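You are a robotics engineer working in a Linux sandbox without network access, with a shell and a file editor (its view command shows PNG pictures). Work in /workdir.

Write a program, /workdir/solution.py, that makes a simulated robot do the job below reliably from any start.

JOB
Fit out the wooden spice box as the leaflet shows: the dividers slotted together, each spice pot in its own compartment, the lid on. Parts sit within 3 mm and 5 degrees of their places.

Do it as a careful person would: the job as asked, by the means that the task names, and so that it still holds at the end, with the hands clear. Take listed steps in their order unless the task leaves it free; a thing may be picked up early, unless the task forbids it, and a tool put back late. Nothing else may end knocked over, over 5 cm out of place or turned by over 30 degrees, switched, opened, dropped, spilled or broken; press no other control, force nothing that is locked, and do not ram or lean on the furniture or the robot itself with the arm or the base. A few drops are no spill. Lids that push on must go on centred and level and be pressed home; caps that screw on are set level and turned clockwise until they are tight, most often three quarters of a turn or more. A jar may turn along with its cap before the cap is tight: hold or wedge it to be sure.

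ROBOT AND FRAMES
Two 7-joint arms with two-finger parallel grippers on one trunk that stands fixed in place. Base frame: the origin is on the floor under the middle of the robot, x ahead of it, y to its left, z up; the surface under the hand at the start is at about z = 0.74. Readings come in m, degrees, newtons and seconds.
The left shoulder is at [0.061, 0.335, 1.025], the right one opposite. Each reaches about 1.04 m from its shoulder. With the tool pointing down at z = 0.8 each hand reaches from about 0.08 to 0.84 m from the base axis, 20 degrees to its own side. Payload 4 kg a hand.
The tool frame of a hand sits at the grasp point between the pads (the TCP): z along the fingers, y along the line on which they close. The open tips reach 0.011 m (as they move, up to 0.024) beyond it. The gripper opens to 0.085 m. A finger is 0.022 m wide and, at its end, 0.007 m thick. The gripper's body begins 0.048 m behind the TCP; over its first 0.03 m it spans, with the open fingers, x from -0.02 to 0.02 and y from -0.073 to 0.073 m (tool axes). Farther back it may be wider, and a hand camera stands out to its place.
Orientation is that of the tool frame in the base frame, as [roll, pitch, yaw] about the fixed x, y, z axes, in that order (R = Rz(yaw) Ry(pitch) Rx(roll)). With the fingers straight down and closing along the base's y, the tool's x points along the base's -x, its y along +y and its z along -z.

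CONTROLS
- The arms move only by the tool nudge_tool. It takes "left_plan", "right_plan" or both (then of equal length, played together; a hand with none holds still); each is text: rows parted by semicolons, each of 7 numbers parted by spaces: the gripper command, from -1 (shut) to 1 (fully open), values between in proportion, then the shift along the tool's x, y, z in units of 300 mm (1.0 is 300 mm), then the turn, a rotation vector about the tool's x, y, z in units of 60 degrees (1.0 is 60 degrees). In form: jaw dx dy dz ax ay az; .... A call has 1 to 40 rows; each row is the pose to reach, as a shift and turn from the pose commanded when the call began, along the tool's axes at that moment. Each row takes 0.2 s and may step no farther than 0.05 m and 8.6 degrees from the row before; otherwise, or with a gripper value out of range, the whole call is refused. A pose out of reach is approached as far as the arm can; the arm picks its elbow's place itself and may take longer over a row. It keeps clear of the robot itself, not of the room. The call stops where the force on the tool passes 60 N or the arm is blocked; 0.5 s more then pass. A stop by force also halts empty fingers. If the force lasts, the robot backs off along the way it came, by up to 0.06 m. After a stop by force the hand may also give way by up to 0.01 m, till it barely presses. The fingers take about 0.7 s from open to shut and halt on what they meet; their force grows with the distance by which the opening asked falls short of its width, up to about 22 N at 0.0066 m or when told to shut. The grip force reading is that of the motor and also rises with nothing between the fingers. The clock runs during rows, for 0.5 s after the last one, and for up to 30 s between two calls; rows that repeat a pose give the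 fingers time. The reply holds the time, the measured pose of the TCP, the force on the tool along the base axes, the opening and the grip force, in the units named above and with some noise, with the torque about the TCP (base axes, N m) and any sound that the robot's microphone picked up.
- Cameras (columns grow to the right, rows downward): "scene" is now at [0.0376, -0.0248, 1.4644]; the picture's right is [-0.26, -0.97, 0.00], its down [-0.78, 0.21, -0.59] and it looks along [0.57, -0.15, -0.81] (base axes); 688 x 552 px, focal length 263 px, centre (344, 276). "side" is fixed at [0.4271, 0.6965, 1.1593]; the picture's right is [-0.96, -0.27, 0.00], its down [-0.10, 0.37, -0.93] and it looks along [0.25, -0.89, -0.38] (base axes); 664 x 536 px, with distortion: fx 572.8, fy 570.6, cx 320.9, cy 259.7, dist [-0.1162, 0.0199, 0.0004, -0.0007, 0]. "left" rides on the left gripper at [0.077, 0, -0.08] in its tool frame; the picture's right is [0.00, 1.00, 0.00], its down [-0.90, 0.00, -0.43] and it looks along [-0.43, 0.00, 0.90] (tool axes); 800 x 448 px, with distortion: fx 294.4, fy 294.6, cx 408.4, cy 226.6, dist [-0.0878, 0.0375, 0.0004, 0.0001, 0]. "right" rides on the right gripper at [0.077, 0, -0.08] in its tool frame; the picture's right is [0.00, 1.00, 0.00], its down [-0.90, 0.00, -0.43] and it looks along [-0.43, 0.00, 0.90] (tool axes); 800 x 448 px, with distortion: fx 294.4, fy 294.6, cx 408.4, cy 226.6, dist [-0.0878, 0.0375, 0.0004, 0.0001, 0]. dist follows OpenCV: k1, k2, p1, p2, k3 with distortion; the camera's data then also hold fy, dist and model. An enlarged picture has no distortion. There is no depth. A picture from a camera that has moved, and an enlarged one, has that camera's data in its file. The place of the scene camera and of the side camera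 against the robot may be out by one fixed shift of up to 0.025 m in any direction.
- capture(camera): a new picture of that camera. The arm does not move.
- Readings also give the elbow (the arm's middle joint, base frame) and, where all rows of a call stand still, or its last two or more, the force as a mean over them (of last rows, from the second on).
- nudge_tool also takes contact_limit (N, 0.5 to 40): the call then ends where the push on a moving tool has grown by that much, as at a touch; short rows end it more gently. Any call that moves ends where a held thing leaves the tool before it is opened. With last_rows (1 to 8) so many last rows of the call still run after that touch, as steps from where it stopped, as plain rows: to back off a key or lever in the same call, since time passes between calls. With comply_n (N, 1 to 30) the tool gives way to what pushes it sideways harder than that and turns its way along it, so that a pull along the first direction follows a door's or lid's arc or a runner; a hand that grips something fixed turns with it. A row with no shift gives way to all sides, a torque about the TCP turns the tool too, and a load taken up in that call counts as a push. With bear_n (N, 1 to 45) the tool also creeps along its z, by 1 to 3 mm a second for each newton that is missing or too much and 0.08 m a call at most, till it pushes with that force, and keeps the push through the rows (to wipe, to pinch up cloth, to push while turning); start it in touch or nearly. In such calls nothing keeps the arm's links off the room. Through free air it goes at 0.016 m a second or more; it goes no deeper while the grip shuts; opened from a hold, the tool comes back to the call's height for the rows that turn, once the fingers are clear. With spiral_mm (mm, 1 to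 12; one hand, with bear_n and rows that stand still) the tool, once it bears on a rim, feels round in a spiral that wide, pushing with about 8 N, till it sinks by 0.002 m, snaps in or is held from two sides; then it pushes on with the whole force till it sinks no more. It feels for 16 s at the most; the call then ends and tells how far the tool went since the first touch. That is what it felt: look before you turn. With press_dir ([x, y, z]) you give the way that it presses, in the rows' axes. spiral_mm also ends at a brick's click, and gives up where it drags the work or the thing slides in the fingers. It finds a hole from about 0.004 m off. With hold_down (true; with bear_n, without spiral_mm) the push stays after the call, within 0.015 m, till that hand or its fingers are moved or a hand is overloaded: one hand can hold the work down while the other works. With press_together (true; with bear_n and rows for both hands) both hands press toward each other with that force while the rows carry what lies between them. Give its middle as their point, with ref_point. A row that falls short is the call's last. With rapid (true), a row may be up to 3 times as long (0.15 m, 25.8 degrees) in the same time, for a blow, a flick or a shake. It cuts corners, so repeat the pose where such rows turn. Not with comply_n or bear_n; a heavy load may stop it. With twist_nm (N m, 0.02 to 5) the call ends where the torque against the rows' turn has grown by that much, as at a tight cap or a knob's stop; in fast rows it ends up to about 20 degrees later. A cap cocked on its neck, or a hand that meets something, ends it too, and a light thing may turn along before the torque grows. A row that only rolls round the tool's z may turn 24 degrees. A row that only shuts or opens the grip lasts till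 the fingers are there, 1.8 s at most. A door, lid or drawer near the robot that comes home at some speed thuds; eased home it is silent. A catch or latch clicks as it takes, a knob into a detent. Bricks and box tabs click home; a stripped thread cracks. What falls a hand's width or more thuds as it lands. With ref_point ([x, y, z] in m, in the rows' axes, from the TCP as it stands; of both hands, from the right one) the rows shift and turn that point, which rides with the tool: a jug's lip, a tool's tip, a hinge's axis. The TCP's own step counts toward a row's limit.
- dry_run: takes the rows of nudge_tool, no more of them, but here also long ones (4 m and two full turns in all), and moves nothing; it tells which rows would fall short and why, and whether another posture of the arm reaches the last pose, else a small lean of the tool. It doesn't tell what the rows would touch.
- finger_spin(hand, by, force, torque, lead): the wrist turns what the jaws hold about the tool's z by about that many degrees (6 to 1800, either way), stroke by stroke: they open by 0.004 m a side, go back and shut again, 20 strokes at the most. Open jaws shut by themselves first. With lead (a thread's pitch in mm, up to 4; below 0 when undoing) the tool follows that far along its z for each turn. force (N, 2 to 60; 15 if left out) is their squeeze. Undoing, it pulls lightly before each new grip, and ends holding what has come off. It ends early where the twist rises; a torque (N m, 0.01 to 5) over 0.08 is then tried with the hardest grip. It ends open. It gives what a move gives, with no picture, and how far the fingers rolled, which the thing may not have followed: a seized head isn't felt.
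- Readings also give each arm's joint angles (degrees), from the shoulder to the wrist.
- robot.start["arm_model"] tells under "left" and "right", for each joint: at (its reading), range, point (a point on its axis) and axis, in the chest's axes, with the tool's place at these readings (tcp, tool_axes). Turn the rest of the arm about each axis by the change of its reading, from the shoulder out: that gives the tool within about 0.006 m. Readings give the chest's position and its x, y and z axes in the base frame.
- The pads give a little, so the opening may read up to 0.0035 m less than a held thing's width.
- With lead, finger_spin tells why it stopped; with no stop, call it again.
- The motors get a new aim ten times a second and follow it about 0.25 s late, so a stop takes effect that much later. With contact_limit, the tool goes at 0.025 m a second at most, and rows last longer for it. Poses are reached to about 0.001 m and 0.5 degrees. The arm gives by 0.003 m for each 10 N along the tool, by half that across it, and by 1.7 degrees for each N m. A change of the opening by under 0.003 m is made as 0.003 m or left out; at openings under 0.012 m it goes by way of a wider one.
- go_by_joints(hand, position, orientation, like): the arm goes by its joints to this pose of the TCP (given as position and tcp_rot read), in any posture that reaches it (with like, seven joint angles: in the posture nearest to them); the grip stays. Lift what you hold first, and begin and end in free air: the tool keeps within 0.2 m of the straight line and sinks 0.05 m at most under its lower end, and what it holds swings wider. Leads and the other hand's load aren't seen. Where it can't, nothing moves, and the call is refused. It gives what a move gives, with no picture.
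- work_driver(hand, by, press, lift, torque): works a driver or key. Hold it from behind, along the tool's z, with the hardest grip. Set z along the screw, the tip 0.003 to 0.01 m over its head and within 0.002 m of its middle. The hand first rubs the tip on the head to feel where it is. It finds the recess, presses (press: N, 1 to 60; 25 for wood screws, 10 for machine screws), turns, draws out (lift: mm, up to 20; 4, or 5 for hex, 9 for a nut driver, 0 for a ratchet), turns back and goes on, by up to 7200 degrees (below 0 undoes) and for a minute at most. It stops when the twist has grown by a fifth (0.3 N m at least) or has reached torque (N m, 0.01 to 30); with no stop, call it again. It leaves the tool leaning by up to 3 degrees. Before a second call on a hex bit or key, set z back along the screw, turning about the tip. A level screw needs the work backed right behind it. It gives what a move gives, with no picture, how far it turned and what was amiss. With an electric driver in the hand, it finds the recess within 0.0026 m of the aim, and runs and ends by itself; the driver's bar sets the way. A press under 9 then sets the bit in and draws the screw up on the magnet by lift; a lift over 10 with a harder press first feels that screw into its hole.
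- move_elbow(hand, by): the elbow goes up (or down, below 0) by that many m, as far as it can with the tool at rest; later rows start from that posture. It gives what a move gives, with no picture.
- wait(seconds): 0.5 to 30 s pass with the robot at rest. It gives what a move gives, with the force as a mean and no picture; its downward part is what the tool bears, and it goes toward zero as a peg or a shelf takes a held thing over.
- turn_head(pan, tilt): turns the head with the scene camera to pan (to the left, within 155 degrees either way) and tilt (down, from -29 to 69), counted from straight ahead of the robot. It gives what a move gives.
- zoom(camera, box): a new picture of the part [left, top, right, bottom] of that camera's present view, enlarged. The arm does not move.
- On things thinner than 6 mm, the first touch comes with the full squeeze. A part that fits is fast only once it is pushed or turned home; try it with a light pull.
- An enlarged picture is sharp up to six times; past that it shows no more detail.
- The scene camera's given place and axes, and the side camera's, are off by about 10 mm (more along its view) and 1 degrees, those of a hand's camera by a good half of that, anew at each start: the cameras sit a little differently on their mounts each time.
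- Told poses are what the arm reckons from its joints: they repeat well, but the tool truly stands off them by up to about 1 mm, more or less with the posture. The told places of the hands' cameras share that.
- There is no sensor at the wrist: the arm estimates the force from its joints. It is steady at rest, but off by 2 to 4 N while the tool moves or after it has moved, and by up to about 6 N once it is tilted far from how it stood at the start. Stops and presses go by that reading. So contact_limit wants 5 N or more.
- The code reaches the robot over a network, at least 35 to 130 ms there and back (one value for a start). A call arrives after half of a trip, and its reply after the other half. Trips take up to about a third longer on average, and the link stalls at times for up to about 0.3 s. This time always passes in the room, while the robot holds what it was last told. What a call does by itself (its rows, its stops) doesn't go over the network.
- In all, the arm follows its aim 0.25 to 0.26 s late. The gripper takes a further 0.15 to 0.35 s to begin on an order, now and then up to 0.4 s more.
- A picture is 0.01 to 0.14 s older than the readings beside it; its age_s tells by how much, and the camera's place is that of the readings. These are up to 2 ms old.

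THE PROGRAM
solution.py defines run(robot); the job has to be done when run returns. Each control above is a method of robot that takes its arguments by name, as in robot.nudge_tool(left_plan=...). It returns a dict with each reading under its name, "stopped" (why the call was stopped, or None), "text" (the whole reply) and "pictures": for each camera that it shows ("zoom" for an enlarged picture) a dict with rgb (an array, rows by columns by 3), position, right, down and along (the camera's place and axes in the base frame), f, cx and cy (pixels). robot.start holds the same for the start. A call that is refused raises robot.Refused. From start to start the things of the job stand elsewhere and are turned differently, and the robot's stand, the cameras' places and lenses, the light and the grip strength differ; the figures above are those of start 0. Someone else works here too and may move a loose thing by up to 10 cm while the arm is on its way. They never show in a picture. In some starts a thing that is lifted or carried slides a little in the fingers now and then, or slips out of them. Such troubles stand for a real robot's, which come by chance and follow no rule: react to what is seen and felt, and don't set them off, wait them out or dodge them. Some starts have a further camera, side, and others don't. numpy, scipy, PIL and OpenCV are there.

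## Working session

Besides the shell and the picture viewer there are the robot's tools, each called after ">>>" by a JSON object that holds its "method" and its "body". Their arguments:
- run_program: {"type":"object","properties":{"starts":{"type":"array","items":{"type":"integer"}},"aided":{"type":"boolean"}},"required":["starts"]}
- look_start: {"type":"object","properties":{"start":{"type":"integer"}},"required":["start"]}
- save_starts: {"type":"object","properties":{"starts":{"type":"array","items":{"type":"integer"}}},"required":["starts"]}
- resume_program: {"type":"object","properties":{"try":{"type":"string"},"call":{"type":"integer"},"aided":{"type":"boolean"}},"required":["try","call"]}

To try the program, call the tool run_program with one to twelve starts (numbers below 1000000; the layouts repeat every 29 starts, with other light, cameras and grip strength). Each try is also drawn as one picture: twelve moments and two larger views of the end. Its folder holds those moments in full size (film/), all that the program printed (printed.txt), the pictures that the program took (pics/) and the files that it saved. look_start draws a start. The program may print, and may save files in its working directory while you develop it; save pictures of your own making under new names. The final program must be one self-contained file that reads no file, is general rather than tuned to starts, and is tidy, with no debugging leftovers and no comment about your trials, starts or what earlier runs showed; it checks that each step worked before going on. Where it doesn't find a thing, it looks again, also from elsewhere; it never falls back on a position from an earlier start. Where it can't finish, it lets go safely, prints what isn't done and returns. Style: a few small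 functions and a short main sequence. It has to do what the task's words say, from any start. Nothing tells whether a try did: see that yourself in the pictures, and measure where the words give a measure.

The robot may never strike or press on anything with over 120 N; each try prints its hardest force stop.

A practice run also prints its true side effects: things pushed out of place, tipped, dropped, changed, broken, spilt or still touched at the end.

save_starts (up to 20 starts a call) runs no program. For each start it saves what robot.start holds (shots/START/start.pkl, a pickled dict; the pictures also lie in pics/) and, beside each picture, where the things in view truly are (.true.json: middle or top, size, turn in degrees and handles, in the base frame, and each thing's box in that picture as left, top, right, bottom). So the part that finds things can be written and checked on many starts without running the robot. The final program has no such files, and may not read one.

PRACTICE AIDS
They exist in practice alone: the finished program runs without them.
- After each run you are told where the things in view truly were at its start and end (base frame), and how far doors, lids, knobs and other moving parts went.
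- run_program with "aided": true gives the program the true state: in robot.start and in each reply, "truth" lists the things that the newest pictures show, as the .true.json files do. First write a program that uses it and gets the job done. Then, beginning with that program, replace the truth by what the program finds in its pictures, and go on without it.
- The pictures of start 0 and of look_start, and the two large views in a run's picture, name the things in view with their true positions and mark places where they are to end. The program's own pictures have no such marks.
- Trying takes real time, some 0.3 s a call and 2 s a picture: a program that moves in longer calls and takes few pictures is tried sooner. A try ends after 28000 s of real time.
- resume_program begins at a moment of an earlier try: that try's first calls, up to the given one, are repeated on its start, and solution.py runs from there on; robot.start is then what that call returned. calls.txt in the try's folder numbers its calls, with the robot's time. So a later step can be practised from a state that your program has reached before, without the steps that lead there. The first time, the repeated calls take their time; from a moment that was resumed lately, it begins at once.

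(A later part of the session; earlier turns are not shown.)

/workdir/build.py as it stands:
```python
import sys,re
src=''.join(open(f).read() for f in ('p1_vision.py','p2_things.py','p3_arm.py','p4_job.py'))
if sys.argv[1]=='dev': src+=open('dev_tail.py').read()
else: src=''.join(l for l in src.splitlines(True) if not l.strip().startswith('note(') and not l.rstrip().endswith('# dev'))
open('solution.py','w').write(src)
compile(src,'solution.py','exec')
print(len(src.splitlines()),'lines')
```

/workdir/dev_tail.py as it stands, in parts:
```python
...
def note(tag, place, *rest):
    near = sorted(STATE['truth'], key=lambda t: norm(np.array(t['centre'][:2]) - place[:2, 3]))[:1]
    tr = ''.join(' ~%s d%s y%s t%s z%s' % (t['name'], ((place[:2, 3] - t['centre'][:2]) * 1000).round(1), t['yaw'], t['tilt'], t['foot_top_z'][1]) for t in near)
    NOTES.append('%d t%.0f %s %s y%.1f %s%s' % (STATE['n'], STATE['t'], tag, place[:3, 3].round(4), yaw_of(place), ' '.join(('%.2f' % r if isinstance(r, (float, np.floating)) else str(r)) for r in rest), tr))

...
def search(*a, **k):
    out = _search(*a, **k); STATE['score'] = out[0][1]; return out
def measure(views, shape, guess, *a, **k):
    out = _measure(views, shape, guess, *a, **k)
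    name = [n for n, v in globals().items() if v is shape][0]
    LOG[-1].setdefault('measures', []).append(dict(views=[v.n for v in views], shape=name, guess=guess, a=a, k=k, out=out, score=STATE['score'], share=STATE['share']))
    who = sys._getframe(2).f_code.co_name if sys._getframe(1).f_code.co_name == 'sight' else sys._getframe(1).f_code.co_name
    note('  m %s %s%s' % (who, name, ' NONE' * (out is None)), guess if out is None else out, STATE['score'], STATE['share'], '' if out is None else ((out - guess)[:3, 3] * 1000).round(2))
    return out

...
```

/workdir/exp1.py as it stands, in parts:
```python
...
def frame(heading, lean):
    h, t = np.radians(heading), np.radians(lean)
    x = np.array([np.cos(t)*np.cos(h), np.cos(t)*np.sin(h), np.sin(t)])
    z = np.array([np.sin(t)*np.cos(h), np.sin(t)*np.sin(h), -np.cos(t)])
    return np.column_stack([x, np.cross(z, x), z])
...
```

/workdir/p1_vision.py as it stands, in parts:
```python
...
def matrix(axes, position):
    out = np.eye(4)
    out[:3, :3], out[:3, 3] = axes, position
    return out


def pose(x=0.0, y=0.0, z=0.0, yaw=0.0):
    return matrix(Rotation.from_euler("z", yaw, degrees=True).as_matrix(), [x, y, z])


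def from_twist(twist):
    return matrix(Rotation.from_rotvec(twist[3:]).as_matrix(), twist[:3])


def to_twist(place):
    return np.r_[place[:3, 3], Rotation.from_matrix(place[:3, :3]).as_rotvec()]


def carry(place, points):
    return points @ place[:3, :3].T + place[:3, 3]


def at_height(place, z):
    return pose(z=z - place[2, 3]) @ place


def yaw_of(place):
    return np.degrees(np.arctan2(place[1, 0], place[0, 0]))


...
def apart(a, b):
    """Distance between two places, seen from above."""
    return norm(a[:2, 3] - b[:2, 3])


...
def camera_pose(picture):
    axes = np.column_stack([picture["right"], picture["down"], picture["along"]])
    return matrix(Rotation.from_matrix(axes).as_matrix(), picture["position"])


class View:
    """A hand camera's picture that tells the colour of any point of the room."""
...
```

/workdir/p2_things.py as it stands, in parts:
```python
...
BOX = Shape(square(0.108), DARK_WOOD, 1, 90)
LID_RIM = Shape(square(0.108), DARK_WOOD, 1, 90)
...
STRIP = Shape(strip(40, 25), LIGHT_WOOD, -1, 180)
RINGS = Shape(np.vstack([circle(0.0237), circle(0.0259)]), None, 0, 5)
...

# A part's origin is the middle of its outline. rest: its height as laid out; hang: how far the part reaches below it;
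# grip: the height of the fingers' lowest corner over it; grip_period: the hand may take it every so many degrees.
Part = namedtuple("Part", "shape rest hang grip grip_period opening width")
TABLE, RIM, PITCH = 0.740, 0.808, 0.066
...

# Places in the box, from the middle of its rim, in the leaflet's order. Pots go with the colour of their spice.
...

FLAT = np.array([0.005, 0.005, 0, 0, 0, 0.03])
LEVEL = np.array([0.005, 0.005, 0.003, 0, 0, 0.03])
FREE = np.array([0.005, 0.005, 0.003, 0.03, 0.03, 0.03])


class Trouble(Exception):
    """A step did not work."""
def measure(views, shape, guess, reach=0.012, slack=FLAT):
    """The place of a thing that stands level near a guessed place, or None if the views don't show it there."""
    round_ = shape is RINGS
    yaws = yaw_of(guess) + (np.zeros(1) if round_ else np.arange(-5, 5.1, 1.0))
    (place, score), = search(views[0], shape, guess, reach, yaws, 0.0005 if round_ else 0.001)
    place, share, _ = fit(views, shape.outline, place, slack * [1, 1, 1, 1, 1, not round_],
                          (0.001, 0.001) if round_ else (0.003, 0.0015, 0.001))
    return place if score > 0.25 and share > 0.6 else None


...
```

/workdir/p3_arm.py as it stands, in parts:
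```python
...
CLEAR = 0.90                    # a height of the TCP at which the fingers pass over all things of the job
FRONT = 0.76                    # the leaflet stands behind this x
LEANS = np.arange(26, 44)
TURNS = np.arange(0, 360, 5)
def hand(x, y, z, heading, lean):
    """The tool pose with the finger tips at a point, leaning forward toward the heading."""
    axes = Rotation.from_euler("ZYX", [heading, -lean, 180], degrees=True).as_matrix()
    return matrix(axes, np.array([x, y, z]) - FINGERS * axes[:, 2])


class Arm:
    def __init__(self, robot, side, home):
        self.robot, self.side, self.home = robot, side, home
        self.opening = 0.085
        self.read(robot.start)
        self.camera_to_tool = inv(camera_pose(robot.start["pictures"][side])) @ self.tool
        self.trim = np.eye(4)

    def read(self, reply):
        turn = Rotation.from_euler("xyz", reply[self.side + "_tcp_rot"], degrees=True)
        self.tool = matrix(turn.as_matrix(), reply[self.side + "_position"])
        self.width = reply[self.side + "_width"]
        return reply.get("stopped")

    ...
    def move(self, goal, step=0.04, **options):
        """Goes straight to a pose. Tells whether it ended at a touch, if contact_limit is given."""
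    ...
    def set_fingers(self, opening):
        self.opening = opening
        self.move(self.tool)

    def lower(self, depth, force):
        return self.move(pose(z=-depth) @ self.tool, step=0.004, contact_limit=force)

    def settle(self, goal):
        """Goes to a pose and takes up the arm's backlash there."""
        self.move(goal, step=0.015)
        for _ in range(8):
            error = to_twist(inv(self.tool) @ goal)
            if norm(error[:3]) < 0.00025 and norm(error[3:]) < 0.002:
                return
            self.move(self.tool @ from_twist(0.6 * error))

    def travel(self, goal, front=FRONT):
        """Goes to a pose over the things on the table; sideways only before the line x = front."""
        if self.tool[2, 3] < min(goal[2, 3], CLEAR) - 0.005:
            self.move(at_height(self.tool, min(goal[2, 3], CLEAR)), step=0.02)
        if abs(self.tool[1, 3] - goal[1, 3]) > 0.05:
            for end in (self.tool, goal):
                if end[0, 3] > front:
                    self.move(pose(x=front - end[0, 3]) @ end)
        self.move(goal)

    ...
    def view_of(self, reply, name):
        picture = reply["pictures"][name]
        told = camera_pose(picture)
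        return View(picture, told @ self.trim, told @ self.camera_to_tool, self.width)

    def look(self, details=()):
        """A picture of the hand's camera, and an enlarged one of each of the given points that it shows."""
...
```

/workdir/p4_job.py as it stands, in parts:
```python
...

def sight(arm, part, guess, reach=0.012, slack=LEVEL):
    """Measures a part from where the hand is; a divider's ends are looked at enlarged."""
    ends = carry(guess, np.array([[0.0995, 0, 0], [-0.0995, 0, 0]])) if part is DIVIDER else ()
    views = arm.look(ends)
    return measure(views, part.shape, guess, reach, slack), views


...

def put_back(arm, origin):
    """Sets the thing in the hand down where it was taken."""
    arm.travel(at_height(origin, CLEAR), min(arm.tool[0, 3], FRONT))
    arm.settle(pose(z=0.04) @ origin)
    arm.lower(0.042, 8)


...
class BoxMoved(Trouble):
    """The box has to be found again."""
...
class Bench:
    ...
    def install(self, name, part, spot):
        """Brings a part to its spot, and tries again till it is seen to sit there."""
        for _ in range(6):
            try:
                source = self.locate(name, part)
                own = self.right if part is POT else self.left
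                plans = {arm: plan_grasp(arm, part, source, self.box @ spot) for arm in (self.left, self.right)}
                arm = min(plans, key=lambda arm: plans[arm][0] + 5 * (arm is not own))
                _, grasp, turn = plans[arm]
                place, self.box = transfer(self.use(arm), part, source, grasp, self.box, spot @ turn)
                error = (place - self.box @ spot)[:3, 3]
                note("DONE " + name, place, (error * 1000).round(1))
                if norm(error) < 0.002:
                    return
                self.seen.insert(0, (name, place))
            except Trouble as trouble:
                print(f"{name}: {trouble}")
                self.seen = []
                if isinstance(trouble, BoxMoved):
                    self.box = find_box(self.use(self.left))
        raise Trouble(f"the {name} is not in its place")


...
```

View /workdir/v/a.png

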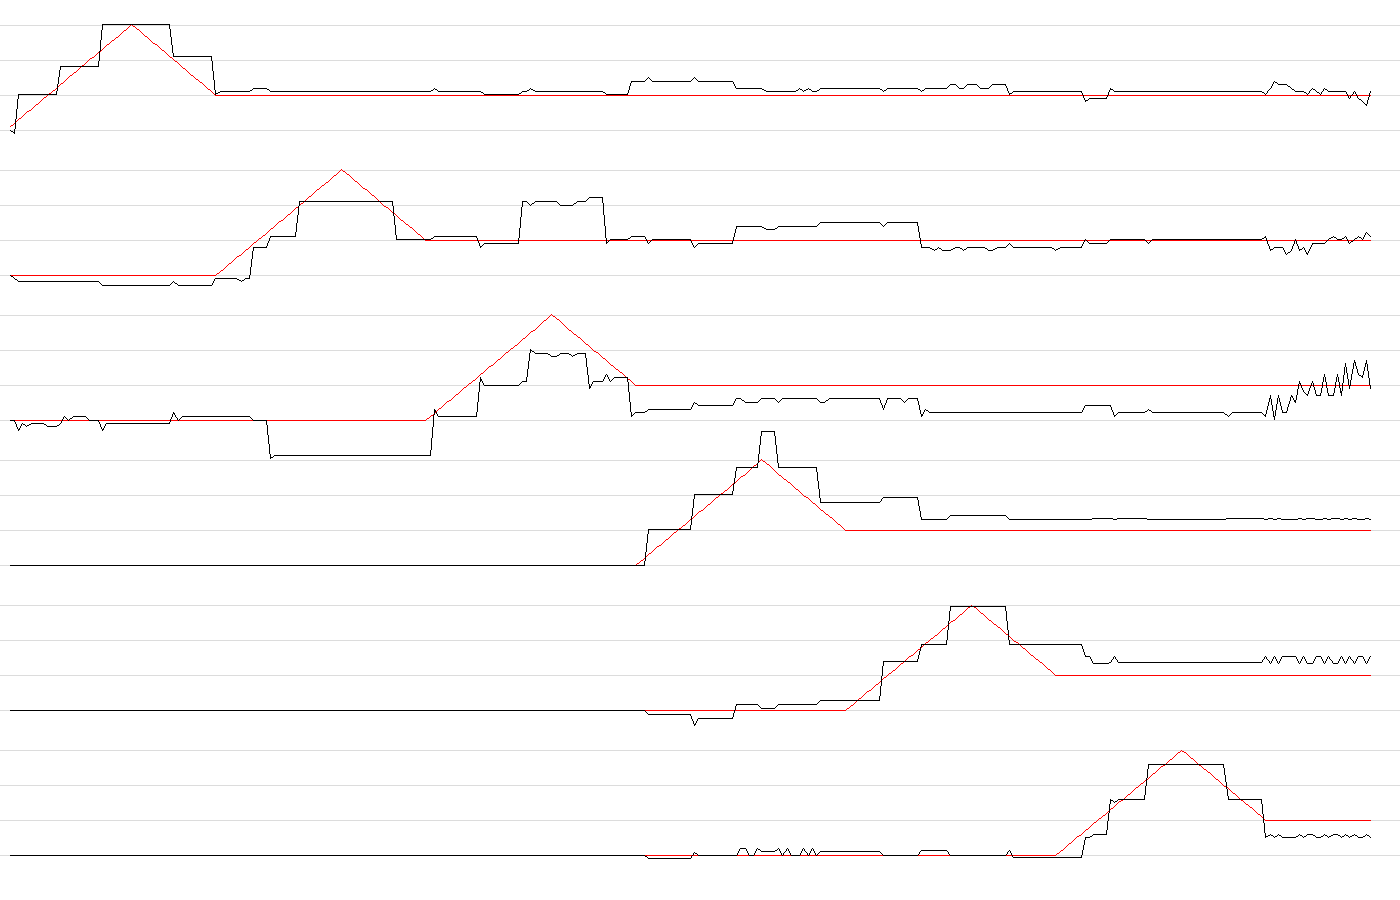

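```bash
cd /workdir && python3 - <<'E'
s=open('p3_arm.py').read()
a=s.index('    def settle(');b=s.index('    def travel(')
s=s[:a]+'''    def settle(self, goal, rider=np.eye(4)):
        """Brings a frame that rides with the tool as near to a pose as the arm's smallest steps allow."""
        self.move(goal @ inv(rider), step=0.015)
        for _ in range(6):
            now = self.tool @ rider
            error = np.r_[(goal - now)[:3, 3], to_twist(goal @ inv(now))[3:]] / SMALLEST_STEPS
            steps = from_twist(np.where(np.abs(error) > 0.55, error, 0) * SMALLEST_STEPS)
            if np.abs(error).max() <= 0.55:
                return
            self.move(matrix(steps[:3, :3] @ self.tool[:3, :3], steps[:3, 3] + self.tool[:3, 3]))

'''+s[b:]
s=s.replace('''LEANS = np''','''SMALLEST_STEPS = np.repeat([0.001, np.radians(0.5)], 3)
LEANS = np''')
s=s.replace('''        self.camera_to_tool = inv(camera_pose(robot.start["pictures"][side])) @ self.tool
        self.trim = np.eye(4)
''','''        self.camera_to_tool = []  # as told with each picture
        self.trim = np.eye(4)     # from the camera's told pose to its true one
''')
s=s.replace('''        return View(picture, told @ self.trim, told @ self.camera_to_tool, self.width)''','''        self.camera_to_tool.append(to_twist(inv(told) @ self.tool))
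        return View(picture, told @ self.trim, told @ from_twist(np.mean(self.camera_to_tool, 0)), self.width)''')
open('p3_arm.py','w').write(s)

s=open('p2_things.py').read()
s=s.replace('''    (place, score), = search(views[0], shape, guess, reach, yaws, 0.0005 if round_ else 0.001)
''','''    (place, score), = search(views[0], shape, guess, reach, yaws, 0.0005 if round_ else 0.001)
    place = place @ pose(yaw=-yaw_of(guess)) @ matrix(guess[:3, :3], 0)
''')
s=s.replace('''Part = namedtuple("Part", "shape rest hang grip grip_period opening width")
TABLE, RIM, PITCH = 0.740, 0.808, 0.066
DIVIDER = Part(STRIP, 0.789, 0.038, -0.023, 180, 0.020, 0.006)
POT = Part(RINGS, 0.7767, 0.0367, 0.0015, 5, 0.026, 0.013)
LID = Part(LID_RIM, 0.7547, 0.0147, 0.002, 5, 0.036, 0.022)
''','''Part = namedtuple("Part", "shape rest hang grip grip_period opening width slack")
TABLE, RIM, PITCH = 0.740, 0.808, 0.066
DIVIDER = Part(STRIP, 0.789, 0.038, -0.023, 180, 0.020, 0.006, FLAT)
POT = Part(RINGS, 0.7767, 0.0367, 0.0015, 5, 0.026, 0.013, LEVEL)
LID = Part(LID_RIM, 0.7547, 0.0147, 0.002, 5, 0.036, 0.022, FREE)
''')
blk='''FLAT = np.array([0.005, 0.005, 0, 0, 0, 0.03])
LEVEL = np.array([0.005, 0.005, 0.003, 0, 0, 0.03])
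FREE = np.array([0.005, 0.005, 0.003, 0.03, 0.03, 0.03])
'''
s=s.replace('\n'+blk,'').replace("# A part's origin",blk+"\n# A part's origin")
open('p2_things.py','w').write(s)

s=open('p4_job.py').read()
a=s.index('def sight(');b=s.index('def put_back(')
s=s[:a]+'''def ends_of(part, place):
    return carry(place, np.array([[0.0995, 0, 0], [-0.0995, 0, 0]])) if part is DIVIDER else ()


def inspect(arm, part, guess, grasp):
    """Goes over a part with the hand as it would take it, and measures it."""
    arm.opening = part.opening + 0.03 * (part is DIVIDER)
    arm.travel(at_height(guess @ grasp, CLEAR) @ pose(x=-0.01))
    place = measure(arm.look(ends_of(part, guess)), part.shape, guess, 0.012, FLAT if part is POT else LEVEL)
    if place is None:
        raise Trouble("it is not where it should be")
    return place


def pick(arm, part, place, grasp):
    """Grips a part that is seen to stand still. Returns its pose in the tool's frame."""
    arm.opening = part.opening
    for _ in range(2):
        arm.settle(pose(z=0.035) @ place @ grasp)
        seen = measure(arm.look(), part.shape, place, 0.006)
        if seen is None or apart(seen, place) > 0.003:
            raise Trouble("it has moved")
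        place = seen
    if arm.lower(arm.tool[2, 3] - (place @ grasp)[2, 3], 8):
        raise Trouble("the fingers met something")
    arm.set_fingers(0)
    views = arm.look(ends_of(part, place))
    seen = measure(views, part.shape, place, 0.003)
    if not holds(arm, part) or seen is None:
        raise Trouble("the grip missed")
    return inv(views[0].tool) @ seen


def holds(arm, part):
    return arm.opening == 0 and -0.004 < arm.width - part.width < 0.002


def check_hold(arm, part, hold, play):
    """Measures a part in the hand. Returns its pose in the tool's frame, and the views."""
    if not holds(arm, part):
        raise Trouble("it slipped out")
    views = arm.look(ends_of(part, arm.tool @ hold))
    guess = views[0].tool @ hold
    seen = measure(views, part.shape, guess, play + 0.002, part.slack)
    if seen is not None: note("hold", seen, (to_twist(inv(guess) @ seen) * 1000).round(2))  # dev
    if seen is None or apart(seen, guess) > play:
        raise Trouble("it slid in the fingers")
    return inv(views[0].tool) @ seen, views


def measure_box(views, box):
    seen = measure(views, BOX, box, 0.003, LEVEL)
    if seen is None:
        raise BoxMoved("the box is not where it was")
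    return seen


def put(arm, part, hold, box, spot):
    """Carries the part in the hand over the box and lowers it into its place. Returns the box's place."""
    foot = pose(z=-part.hang)
    arm.travel(at_height(box @ spot, RIM + 0.015) @ inv(hold @ foot), box[0, 3] - 0.05 if part is LID else FRONT)
    hold, views = check_hold(arm, part, hold, 0.0006 if part is DIVIDER else 0.006)
    if part is not LID:
        box = measure_box(views, box)
    arm.settle(at_height(box @ spot, box[2, 3] + 0.003), hold @ foot)
    note("entry", arm.tool @ hold, (to_twist(inv(box @ spot) @ arm.tool @ hold @ foot) * 1000).round(1))
    if part is DIVIDER:
        arm.lower(0.012, 8)
        note("entered", arm.tool @ hold, (to_twist(inv(box @ spot) @ arm.tool @ hold @ foot) * 1000).round(1))
        check_hold(arm, part, hold, 0.0013)
    arm.lower((arm.tool @ hold)[2, 3] - (box @ spot)[2, 3] + 0.004, 8)
    note("seat", arm.tool @ hold, (to_twist(inv(box @ spot) @ arm.tool @ hold) * 1000).round(1))
    if (arm.tool @ hold)[2, 3] > (box @ spot)[2, 3] + 0.002:
        raise Trouble("it does not go home")
    if part is DIVIDER:
        check_hold(arm, part, hold, 0.002)
    return box


'''+s[b:]
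s=s.replace("if norm(error) < 0.002:","if norm(error[:2]) < 0.002 and error[2] < 0.002:")
open('p4_job.py','w').write(s)
s=open('dev_tail.py').read()
s=s.replace("who = sys._getframe(2).f_code.co_name if sys._getframe(1).f_code.co_name == 'sight' else sys._getframe(1).f_code.co_name","who = sys._getframe(1).f_code.co_name")
open('dev_tail.py','w').write(s)
E
python3 build.py dev
```

```text
765 lines
```

>>> {"method": "run_program", "body": {"starts": [20,5,11,1], "aided": true}}

```text
start 20: the program ran to its end; ended at 496 s after 342 calls; force stops 0; side effects: none; picture: runs/011_start20/film.png
truly, at the start (base frame, m): spice box middle [0.589, -0.026, 0.774], turned -90.0 degrees; slotted divider middle [0.355, 0.199, 0.77], turned -85.0 degrees; slotted divider middle [0.389, 0.201, 0.77], turned -85.0 degrees; slotted divider middle [0.423, 0.204, 0.77], turned -85.0 degrees; slotted divider middle [0.457, 0.207, 0.77], turned -85.0 degrees; turmeric pot middle [0.67, -0.308, 0.765], turned -177.0 degrees; chilli pot middle [0.402, -0.261, 0.765], turned 72.0 degrees; coriander pot middle [0.514, -0.177, 0.765], turned -93.0 degrees; cardamom pot middle [0.411, -0.403, 0.765], turned -28.0 degrees; salt pot middle [0.6, -0.388, 0.765], turned 55.0 degrees; mustard pot middle [0.495, -0.261, 0.765], turned 176.0 degrees; cumin pot middle [0.686, -0.223, 0.765], turned -92.0 degrees; rock salt pot middle [0.708, -0.455, 0.765], turned 91.0 degrees; mace pot middle [0.364, 0.037, 0.765], turned 117.0 degrees; glazed lid middle [0.768, 0.252, 0.758], turned 23.0 degrees; divider rest middle [0.406, 0.203, 0.752], turned -85.0 degrees
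truly, at the end (base frame, m): spice box middle [0.589, -0.026, 0.774], turned -90.0 degrees; slotted divider middle [0.59, -0.059, 0.768], turned 0.0 degrees; slotted divider middle [0.623, -0.026, 0.768], turned -90.0 degrees; slotted divider middle [0.421, 0.204, 0.77], turned -85.0 degrees; slotted divider middle [0.557, -0.026, 0.768], turned -90.0 degrees; turmeric pot middle [0.67, -0.308, 0.765], turned -177.0 degrees; chilli pot middle [0.402, -0.261, 0.765], turned 72.0 degrees; coriander pot middle [0.514, -0.177, 0.765], turned -93.0 degrees; cardamom pot middle [0.411, -0.403, 0.765], turned -28.0 degrees; salt pot middle [0.6, -0.388, 0.765], turned 55.0 degrees; mustard pot middle [0.495, -0.261, 0.765], turned 176.0 degrees; cumin pot middle [0.686, -0.223, 0.765], turned -92.0 degrees; rock salt pot middle [0.708, -0.455, 0.765], turned 91.0 degrees; mace pot middle [0.364, 0.037, 0.765], turned 117.0 degrees; glazed lid middle [0.768, 0.252, 0.758], turned 23.0 degrees; green mould lid middle [0.5, 0.44, 0.75], turned -90.0 degrees
153 divider with its slots down: it slid in the fingers
179 divider with its slots down: it is not where it should be
232 divider with its slots down: it slid in the fingers
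283 divider with its slots down: it slid in the fingers
341 divider with its slots down: it does not go home
341 Not finished: the divider with its slots down is not in its place
calls 342 robot s 495.9 real s 421

start 5: the program ran to its end; ended at 631 s after 498 calls; force stops 0; side effects: none; picture: runs/011_start5/film.png
truly, at the start (base frame, m): spice box middle [0.637, 0.006, 0.774], turned -89.0 degrees; slotted divider middle [0.491, 0.241, 0.77], turned -66.0 degrees; slotted divider middle [0.523, 0.255, 0.77], turned -66.0 degrees; slotted divider middle [0.554, 0.268, 0.77], turned -66.0 degrees; slotted divider middle [0.585, 0.282, 0.77], turned -66.0 degrees; turmeric pot middle [0.624, -0.391, 0.765], turned -111.0 degrees; chilli pot middle [0.714, -0.175, 0.765], turned -176.0 degrees; coriander pot middle [0.451, -0.141, 0.765], turned -34.0 degrees; cardamom pot middle [0.812, -0.364, 0.765], turned -46.0 degrees; salt pot middle [0.524, -0.301, 0.765], turned -83.0 degrees; mustard pot middle [0.794, -0.058, 0.765], turned 161.0 degrees; cumin pot middle [0.636, -0.205, 0.765], turned -82.0 degrees; rock salt pot middle [0.424, -0.033, 0.765], turned 58.0 degrees; mace pot middle [0.691, -0.285, 0.765], turned 72.0 degrees; glazed lid middle [0.836, 0.268, 0.758], turned -95.0 degrees; divider rest middle [0.538, 0.262, 0.752], turned -66.0 degrees
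truly, at the end (base frame, m): spice box middle [0.637, 0.006, 0.774], turned -89.0 degrees; slotted divider middle [0.638, -0.027, 0.768], turned 1.0 degrees; slotted divider middle [0.67, 0.007, 0.768], turned -89.0 degrees; slotted divider middle [0.636, 0.039, 0.768], turned 1.0 degrees; slotted divider middle [0.604, 0.005, 0.768], turned -89.0 degrees; turmeric pot middle [0.702, 0.074, 0.774], turned -89.0 degrees; chilli pot middle [0.704, 0.007, 0.774], turned -165.0 degrees; coriander pot middle [0.703, -0.058, 0.774], turned -34.0 degrees; cardamom pot middle [0.635, 0.072, 0.774], turned -20.0 degrees; salt pot middle [0.637, 0.007, 0.774], turned -68.0 degrees; mustard pot middle [0.639, -0.059, 0.774], turned 164.0 degrees; cumin pot middle [0.569, 0.07, 0.774], turned -65.0 degrees; rock salt pot middle [0.571, 0.005, 0.774], turned 54.0 degrees; mace pot middle [0.572, -0.061, 0.774], turned 88.0 degrees; glazed lid middle [0.637, 0.005, 0.82], turned -89.0 degrees; divider rest middle [0.538, 0.262, 0.752], turned -67.0 degrees
306 mustard: the right arm stopped: stopped in row 7 (right hand): the held thing left the tool; the commanded pose is now the measured one
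338 mustard: the right arm stopped: stopped in row 7 (right hand): the held thing left the tool; the commanded pose is now the measured one
464 lid: it does not go home
497 The spice box is fitted out.
calls 498 robot s 630.6 real s 505

start 11: the program ran to its end; ended at 279 s after 202 calls; force stops 0; side effects: none; picture: runs/011_start11/film.png
truly, at the start (base frame, m): spice box middle [0.696, -0.028, 0.774], turned -95.0 degrees; slotted divider middle [0.493, 0.195, 0.77], turned -71.0 degrees; slotted divider middle [0.526, 0.206, 0.77], turned -71.0 degrees; slotted divider middle [0.558, 0.217, 0.77], turned -71.0 degrees; slotted divider middle [0.59, 0.229, 0.77], turned -71.0 degrees; turmeric pot middle [0.63, -0.357, 0.765], turned 167.0 degrees; chilli pot middle [0.452, -0.404, 0.765], turned -106.0 degrees; coriander pot middle [0.537, -0.203, 0.765], turned 2.0 degrees; cardamom pot middle [0.784, -0.309, 0.765], turned -144.0 degrees; salt pot middle [0.639, -0.265, 0.765], turned -67.0 degrees; mustard pot middle [0.416, -0.204, 0.765], turned -47.0 degrees; cumin pot middle [0.497, -0.103, 0.765], turned 130.0 degrees; rock salt pot middle [0.75, -0.22, 0.765], turned 37.0 degrees; mace pot middle [0.883, -0.388, 0.765], turned 67.0 degrees; glazed lid middle [0.84, 0.217, 0.758], turned -91.0 degrees; divider rest middle [0.542, 0.212, 0.752], turned -71.0 degrees
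truly, at the end (base frame, m): spice box middle [0.696, -0.028, 0.774], turned -95.0 degrees; slotted divider middle [0.494, 0.195, 0.77], turned -71.0 degrees; slotted divider middle [0.527, 0.205, 0.77], turned -71.0 degrees; slotted divider middle [0.558, 0.218, 0.77], turned -71.0 degrees; slotted divider middle [0.59, 0.229, 0.77], turned -71.0 degrees; turmeric pot middle [0.63, -0.357, 0.765], turned 167.0 degrees; chilli pot middle [0.452, -0.404, 0.765], turned -106.0 degrees; coriander pot middle [0.537, -0.203, 0.765], turned 2.0 degrees; cardamom pot middle [0.784, -0.309, 0.765], turned -144.0 degrees; salt pot middle [0.639, -0.265, 0.765], turned -67.0 degrees; mustard pot middle [0.416, -0.204, 0.765], turned -47.0 degrees; cumin pot middle [0.497, -0.103, 0.765], turned 130.0 degrees; rock salt pot middle [0.75, -0.22, 0.765], turned 37.0 degrees; mace pot middle [0.883, -0.388, 0.765], turned 67.0 degrees; glazed lid middle [0.84, 0.217, 0.758], turned -91.0 degrees; green mould lid middle [0.55, 0.44, 0.75], turned -90.0 degrees
45 divider with its slots up: the grip missed
80 divider with its slots up: it slid in the fingers
112 divider with its slots up: it slid in the fingers
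134 divider with its slots up: the grip missed
167 divider with its slots up: it slid in the fingers
201 divider with its slots up: it slid in the fingers
201 Not finished: the divider with its slots up is not in its place
calls 202 robot s 278.5 real s 231

start 1: the program ran to its end; ended at 543 s after 425 calls; force stops 0; side effects: none; picture: runs/011_start1/film.png
truly, at the start (base frame, m): spice box middle [0.663, 0.039, 0.774], turned -91.0 degrees; slotted divider middle [0.519, 0.307, 0.77], turned -83.0 degrees; slotted divider middle [0.553, 0.311, 0.77], turned -83.0 degrees; slotted divider middle [0.587, 0.316, 0.77], turned -83.0 degrees; slotted divider middle [0.62, 0.32, 0.77], turned -83.0 degrees; turmeric pot middle [0.743, -0.248, 0.765], turned 35.0 degrees; chilli pot middle [0.571, -0.134, 0.765], turned -155.0 degrees; coriander pot middle [0.654, -0.203, 0.765], turned -10.0 degrees; cardamom pot middle [0.564, -0.261, 0.765], turned 81.0 degrees; salt pot middle [0.597, -0.438, 0.765], turned 6.0 degrees; mustard pot middle [0.669, -0.352, 0.765], turned 79.0 degrees; cumin pot middle [0.363, -0.207, 0.765], turned 7.0 degrees; rock salt pot middle [0.752, -0.156, 0.765], turned 137.0 degrees; mace pot middle [0.461, 0.081, 0.765], turned 79.0 degrees; glazed lid middle [0.859, 0.289, 0.758], turned -85.0 degrees; divider rest middle [0.57, 0.314, 0.752], turned -83.0 degrees
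truly, at the end (base frame, m): spice box middle [0.663, 0.039, 0.774], turned -91.0 degrees; slotted divider middle [0.663, 0.006, 0.768], turned -1.0 degrees; slotted divider middle [0.697, 0.038, 0.768], turned -91.0 degrees; slotted divider middle [0.665, 0.072, 0.768], turned -1.0 degrees; slotted divider middle [0.631, 0.04, 0.768], turned -91.0 degrees; turmeric pot middle [0.731, 0.103, 0.774], turned 50.0 degrees; chilli pot middle [0.73, 0.038, 0.774], turned -151.0 degrees; coriander pot middle [0.729, -0.028, 0.774], turned -1.0 degrees; cardamom pot middle [0.665, 0.105, 0.774], turned 95.0 degrees; salt pot middle [0.664, 0.039, 0.774], turned 41.0 degrees; mustard pot middle [0.663, -0.026, 0.774], turned 93.0 degrees; cumin pot middle [0.598, 0.106, 0.774], turned 56.0 degrees; rock salt pot middle [0.598, 0.041, 0.774], turned 145.0 degrees; mace pot middle [0.597, -0.026, 0.774], turned 69.0 degrees; glazed lid middle [0.665, 0.039, 0.82], turned -91.0 degrees; divider rest middle [0.57, 0.314, 0.752], turned -83.0 degrees
192 turmeric: the grip missed
424 The spice box is fitted out.
calls 425 robot s 543.4 real s 433
```

```bash
cd /workdir && f(){ grep -v "find_dividers" runs/$1/notes.txt | sed 's/slotted divider/div/; s/divider with its slots/div/; s/  */ /g' | cut -c1-170; }; f 011_start20 | grep -v "m check_hold.*\] ~\|m pick\|cand" | sed -n 3,62p; echo; f 011_start11 | sed -n 2,24p
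```

```text
32 t60 marks [0.4231 0.2041 0.789 ] y-86.0 [0.01, 0.38, 0.02, 0.39] ~div d[0.1 0.1] y-85.0 t180 z0.789
36 t62 m inspect STRIP [0.389 0.2011 0.7889] y-85.2 0.90 1.00 [-0.11 0.2 -0.13] ~div d[-0. 0.1] y-85.0 t0 z0.789
48 t76 hold [ 0.6232 -0.025 0.8609] y-89.8 [-0.06 -0.08 0. -0. -0. 0.3 ] ~div d[-0.8 -0. ] y-90.0 t0 z0.861
48 t76 m measure_box BOX [ 0.5891 -0.0255 0.8077] y-0.2 0.57 0.97 [-0.32 0.48 -0.31] ~spice box d[0.1 0.5] y-90.0 t0 z0.808
55 t85 entry [ 0.6223 -0.0254 0.8483] y-90.3 [-0.2 0.3 23.6 1.7 -2.4 -1.7] ~div d[-1.7 -0.4] y-90.0 t0 z0.861
56 t87 entered [ 0.6219 -0.0255 0.8363] y-90.3 [-0.1 -0.1 11.6 1.7 -2.4 -1.7] ~div d[-2.1 -0.5] y-90.0 t0 z0.861
58 t87 hold [ 0.6222 -0.0257 0.8363] y-90.3 [ 0.1 -0.03 0. 0. -0. 1. ] ~div d[-0.8 0.3] y-90.0 t0 z0.837
59 t91 seat [ 0.6223 -0.0257 0.7869] y-90.2 [ 0. 0.3 0.2 1.7 -2.4 0. ] ~div d[-0.7 0.3] y-90.0 t0 z0.837
61 t91 hold [ 0.6222 -0.025 0.7868] y-90.1 [-0.64 0.01 0. 0. 0. 3.09] ~div d[-0.8 1. ] y-90.0 t0 z0.787
67 t97 m inspect STRIP [ 0.6227 -0.0254 0.7845] y-90.2 0.74 1.00 [ 0.63 0.25 -2.21] ~div d[-0.3 0.6] y-90.0 t0 z0.787
67 t97 DONE div up [ 0.6227 -0.0254 0.7845] y-90.2 [ 0.6 0.2 -2.2] ~div d[-0.3 0.6] y-90.0 t0 z0.787
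71 t100 m inspect STRIP [0.4568 0.2069 0.7888] y-85.2 0.86 0.98 [-0.26 0.38 -0.15] ~div d[-0.2 -0.1] y-85.0 t0 z0.789
83 t114 hold [ 0.5566 -0.0251 0.8596] y-90.1 [-0.16 0.01 -0. -0. 0. -0.18] ~div d[-0.4 -0.1] y-90.0 t0 z0.86
83 t114 m measure_box BOX [ 0.5892 -0.0253 0.8082] y-0.2 0.57 0.97 [0.11 0.24 0.5 ] ~spice box d[0.2 0.7] y-90.0 t0 z0.808
84 t116 entry [ 0.5558 -0.025 0.8488] y-90.1 [-0.3 -0.4 23.6 -2. 2. 1.9] ~div d[-1.2 0. ] y-90.0 t0 z0.86
85 t117 entered [ 0.5555 -0.025 0.8368] y-90.1 [-0.3 -0.7 11.6 -2. 2. 1.9] ~div d[-1.5 0. ] y-90.0 t0 z0.86
87 t117 hold [ 0.5555 -0.0251 0.8371] y-90.1 [ 0.15 -0.02 -0. 0. -0. 0.32] ~div d[-0.5 -0.1] y-90.0 t0 z0.838
88 t121 seat [ 0.5563 -0.0248 0.7864] y-90.2 [-0.4 0.1 -0.8 -2. 0.2 0.2] ~div d[0.3 0.2] y-90.0 t0 z0.838
90 t121 hold [ 0.5563 -0.0241 0.7865] y-90.2 [-0.45 0.01 0. 0. -0. -0.26] ~div d[-0.7 0.9] y-90.0 t0 z0.787
96 t127 m inspect STRIP [ 0.5565 -0.0243 0.7844] y-90.1 0.69 1.00 [ 0.33 0.88 -2.75] ~div d[0.5 0.7] y-90.0 t0 z0.787
96 t127 DONE div up [ 0.5565 -0.0243 0.7844] y-90.1 [ 0.3 0.9 -2.8] ~div d[0.5 0.7] y-90.0 t0 z0.787
100 t131 m inspect STRIP [0.3551 0.1983 0.7888] y-85.1 0.91 1.00 [-0.08 0.42 -0.2 ] ~div d[ 0.1 -0.7] y-85.0 t180 z0.789
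113 t146 hold [ 0.5885 -0.0582 0.8612] y0.1 [-0.15 -0.05 0.01 -0. 0. 2.01] ~div d[-0.5 -0.2] y0.0 t180 z0.862
113 t146 m measure_box BOX [ 0.5888 -0.0261 0.8079] y-0.2 0.57 0.94 [-0.39 -0.82 -0.26] ~spice box d[-0.2 -0.1] y-90.0 t0 z0.808
114 t148 entry [ 0.5889 -0.0588 0.8488] y-0.4 [ 0.1 0.3 23.9 -0.4 4.5 -3.3] ~div d[-0.1 -0.8] y0.0 t180 z0.862
115 t150 entered [ 0.5893 -0.0589 0.8369] y-0.3 [ 0.5 0.3 12. 1.2 4.5 -2.6] ~div d[ 0.3 -0.9] y0.0 t180 z0.862
117 t150 hold [ 0.5892 -0.0592 0.8368] y-0.3 [ 0.02 -0.03 -0.01 0. -0. 0.96] ~div d[-0.8 -1.2] y0.0 t180 z0.838
118 t154 seat [ 0.5893 -0.0591 0.7867] y-0.3 [ 0.6 0. -0.2 -0.4 2.7 -1.6] ~div d[-0.7 -1.1] y0.0 t180 z0.838
120 t154 hold [ 0.5886 -0.0593 0.7867] y-0.2 [-0.56 -0.09 -0. 0.03 0.05 2.23] ~div d[-1.4 -0.3] y0.0 t180 z0.787
126 t160 m inspect STRIP [ 0.6003 -0.0593 0.7857] y-0.2 0.70 0.76 [11.65 -0.2 -1.21] ~div d[10.3 -0.3] y0.0 t180 z0.787
126 t160 DONE div down [ 0.6003 -0.0593 0.7857] y-0.2 [11.6 -0.2 -1.2] ~div d[10.3 -0.3] y0.0 t180 z0.787
130 t162 m inspect STRIP [ 0.5889 -0.0592 0.7842] y-0.2 0.76 1.00 [-11.42 0.06 -1.57] ~div d[-1.1 -0.2] y0.0 t180 z0.787
147 t181 hold [ 0.5893 -0.0595 0.8606] y-0.2 [ 0.66 0.02 0. 0. 0. -0.43] ~div d[ 1.3 -0.5] y0.0 t180 z0.864
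147 t181 trouble it slid in the fingers [ 0.5833 -0.0588 0.8643] y-0.3 ~div d[-4.7 0.2] y0.0 t180 z0.864
153 PRINT div down: it slid in the fingers
165 t214 marks [ 0.6229 -0.0205 0.789 ] y-90.0 [] ~div d[-0.1 5.5] y-90.0 t0 z0.787
173 t229 marks [ 0.5908 -0.0425 0.789 ] y-90.0 [0.02] ~div d[ 0.8 16.5] y0.0 t180 z0.787
177 t231 m inspect STRIP NONE [ 0.6998 -0.0428 0.789 ] y-89.7 0.50 0.39 ~div d[ 76.8 -16.8] y-90.0 t0 z0.787
179 PRINT div down: it is not where it should be
191 t254 marks [ 0.6236 -0.0207 0.789 ] y-90.0 [] ~div d[0.6 5.3] y-90.0 t0 z0.787
199 t269 marks [ 0.624 -0.021 0.789] y-90.0 [] ~div d[1. 5.] y-90.0 t0 z0.787
207 t285 marks [0.4226 0.2041 0.789 ] y-86.0 [0.02] ~div d[-0.4 0.1] y-85.0 t180 z0.789
211 t287 m inspect STRIP [0.4228 0.204 0.7885] y-85.2 0.85 0.99 [-0.15 0.12 -0.52] ~div d[-0.2 0. ] y-85.0 t180 z0.789
224 t303 hold [ 0.5855 -0.0598 0.86 ] y-0.1 [-2.52 0.16 -0.01 0.07 0.04 0.69] ~div d[-2.5 -0.8] y0.0 t180 z0.856
224 t303 trouble it slid in the fingers [ 0.5826 -0.0591 0.8628] y-0.1 ~div d[-5.4 -0.1] y0.0 t180 z0.856
232 PRINT div down: it slid in the fingers
244 t339 marks [ 0.6229 -0.0201 0.789 ] y-90.0 [] ~div d[-0.1 5.9] y-90.0 t0 z0.787
252 t354 marks [ 0.6237 -0.0217 0.789 ] y-90.0 [] ~div d[0.7 4.3] y-90.0 t0 z0.787
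260 t370 marks [0.4217 0.2051 0.789 ] y-86.0 [0.02] ~div d[-0.3 0.1] y-85.0 t180 z0.789
264 t373 m inspect STRIP [0.422 0.2045 0.7887] y-85.0 0.87 1.00 [-0.3 0.33 -0.3 ] ~div d[ 0. -0.5] y-85.0 t180 z0.789
277 t388 hold [ 0.5866 -0.0603 0.8615] y-0.4 [-1.04 0.05 0. -0.01 0.07 2.5 ] ~div d[-1.4 -0.3] y0.0 t180 z0.86
277 t388 trouble it slid in the fingers [ 0.5822 -0.0598 0.8649] y-0.2 ~div d[-5.8 0.2] y0.0 t180 z0.86
283 PRINT div down: it slid in the fingers
295 t422 marks [ 0.6238 -0.0212 0.789 ] y-90.0 [] ~div d[0.8 4.8] y-90.0 t0 z0.787
303 t436 marks [ 0.6242 -0.0206 0.789 ] y-90.0 [] ~div d[1.2 5.4] y-90.0 t0 z0.787
311 t452 marks [0.4209 0.2037 0.789 ] y-84.0 [0.02] ~div d[-0.1 -0.3] y-85.0 t180 z0.789
315 t454 m inspect STRIP [0.4212 0.2039 0.7888] y-84.7 0.88 1.00 [-0.07 0.3 -0.22] ~div d[ 0.2 -0.1] y-85.0 t180 z0.789
329 t471 hold [ 0.588 -0.06 0.8596] y-0.2 [-0.06 -0.1 -0.01 0. 0. 2.21] ~div d[ 0. -1.] y0.0 t180 z0.861
329 t471 m measure_box BOX [ 0.589 -0.0265 0.8079] y-0.2 0.56 0.95 [ 0.16 -0.38 -0.04] ~spice box d[-0. -0.5] y-90.0 t0 z0.808
331 t474 entry [ 0.589 -0.0592 0.8487] y-0.2 [ 0.4 0.2 23.8 -2.3 -4.7 0.1] ~div d[-1. -0.2] y0.0 t180 z0.787

16 t31 trim [ 0.6959 -0.0285 0.808 ] y-5.3 0.97 [-1. -1.8 5. -1. 1.7 2.7] ~spice box d[-0.1 -0.5] y-95.0 t0 z0.808
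25 t43 trim [ 0.6971 -0.0292 0.808 ] y-5.1 0.97 [ 4.8 -4.6 0. -1.5 1.9 10. ] ~spice box d[ 1.1 -1.2] y-95.0 t0 z0.808
30 t53 cand [0.5416 0.2126 0.789 ] y-70.0 0.87 ~divider rest d[-0.4 0.6] y-71.0 t0 z0.764
32 t56 marks [0.5575 0.2184 0.789 ] y-70.0 [0.01, 0.37, 0.02, 0.4] ~div d[-0.5 1.4] y-71.0 t180 z0.789
35 t59 m inspect STRIP [0.5253 0.2055 0.7878] y-70.6 0.74 0.99 [-0.02 -0.73 -1.16] ~div d[-0.7 -0.5] y-71.0 t0 z0.789
37 t61 m pick STRIP [0.5253 0.2052 0.7878] y-70.6 0.65 1.00 [ 0.05 -0.23 0. ] ~div d[-0.7 -0.8] y-71.0 t0 z0.789
39 t62 m pick STRIP [0.5254 0.205 0.7878] y-70.7 0.65 1.00 [ 0.11 -0.21 0. ] ~div d[-0.6 -1. ] y-71.0 t0 z0.789
43 t67 m pick STRIP NONE [0.5254 0.205 0.7878] y-70.7 0.43 0.45 ~div d[-0.6 -1. ] y-71.0 t1 z0.789
45 PRINT div up: the grip missed
49 t77 cand [0.5406 0.2131 0.789 ] y-70.0 0.85 ~divider rest d[-1.4 1.1] y-71.0 t0 z0.764
51 t80 marks [0.5565 0.2189 0.789 ] y-70.0 [0.02, 0.41, 0.02, 0.39] ~div d[-1.5 0.9] y-71.0 t180 z0.789
54 t82 m inspect STRIP [0.5262 0.2053 0.7871] y-70.8 0.73 0.99 [ 0.51 -0.93 -1.89] ~div d[ 0.2 -0.7] y-71.0 t0 z0.789
57 t86 m pick STRIP [0.5261 0.2045 0.7871] y-70.7 0.65 1.00 [-0.04 -0.73 0. ] ~div d[ 0.1 -1.5] y-71.0 t0 z0.789
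59 t87 m pick STRIP [0.526 0.2048 0.7871] y-70.7 0.65 1.00 [-0.09 0.29 0. ] ~div d[ 0. -1.2] y-71.0 t0 z0.789
63 t92 m pick STRIP [0.5265 0.2033 0.7871] y-70.6 0.43 0.99 [ 0.49 -1.48 0. ] ~div d[ 0.5 -2.7] y-71.0 t0 z0.789
67 t96 m check_hold STRIP [ 0.7288 -0.0325 0.8612] y-95.2 0.38 0.99 [-0.01 -0.07 -0.01] ~div d[-1.2 -3.5] y-95.0 t0 z0.864
67 t96 hold [ 0.7288 -0.0325 0.8612] y-95.2 [ 0.07 -0.01 -0. -0. -0. -1.43] ~div d[-1.2 -3.5] y-95.0 t0 z0.864
67 t96 m measure_box BOX [ 0.6959 -0.0281 0.8081] y-5.3 0.54 0.97 [0.07 0.38 0.08] ~spice box d[-0.1 -0.1] y-95.0 t0 z0.808
70 t100 entry [ 0.7284 -0.0312 0.8488] y-95.2 [-0. -0.4 23.7 -0.6 2.6 3.2] ~div d[-1.6 -2.2] y-95.0 t0 z0.864
71 t102 entered [ 0.7279 -0.0329 0.8364] y-95.6 [ 1.9 -1. 11.3 -6.9 -0.9 -4.5] ~div d[-2.1 -3.9] y-95.0 t0 z0.864
73 t102 m check_hold STRIP [ 0.7284 -0.0278 0.8366] y-95.6 0.27 1.00 [ 0.46 4.77 -0.01] ~div d[0.4 1.2] y-96.0 t4 z0.845
73 t102 hold [ 0.7284 -0.0278 0.8366] y-95.6 [-4.79 -0. 0. 0. 0. -1.42] ~div d[0.4 1.2] y-96.0 t4 z0.845
73 t102 trouble it slid in the fingers [ 0.7293 -0.0211 0.8383] y-94.9 ~div d[1.3 7.9] y-96.0 t4 z0.845
```

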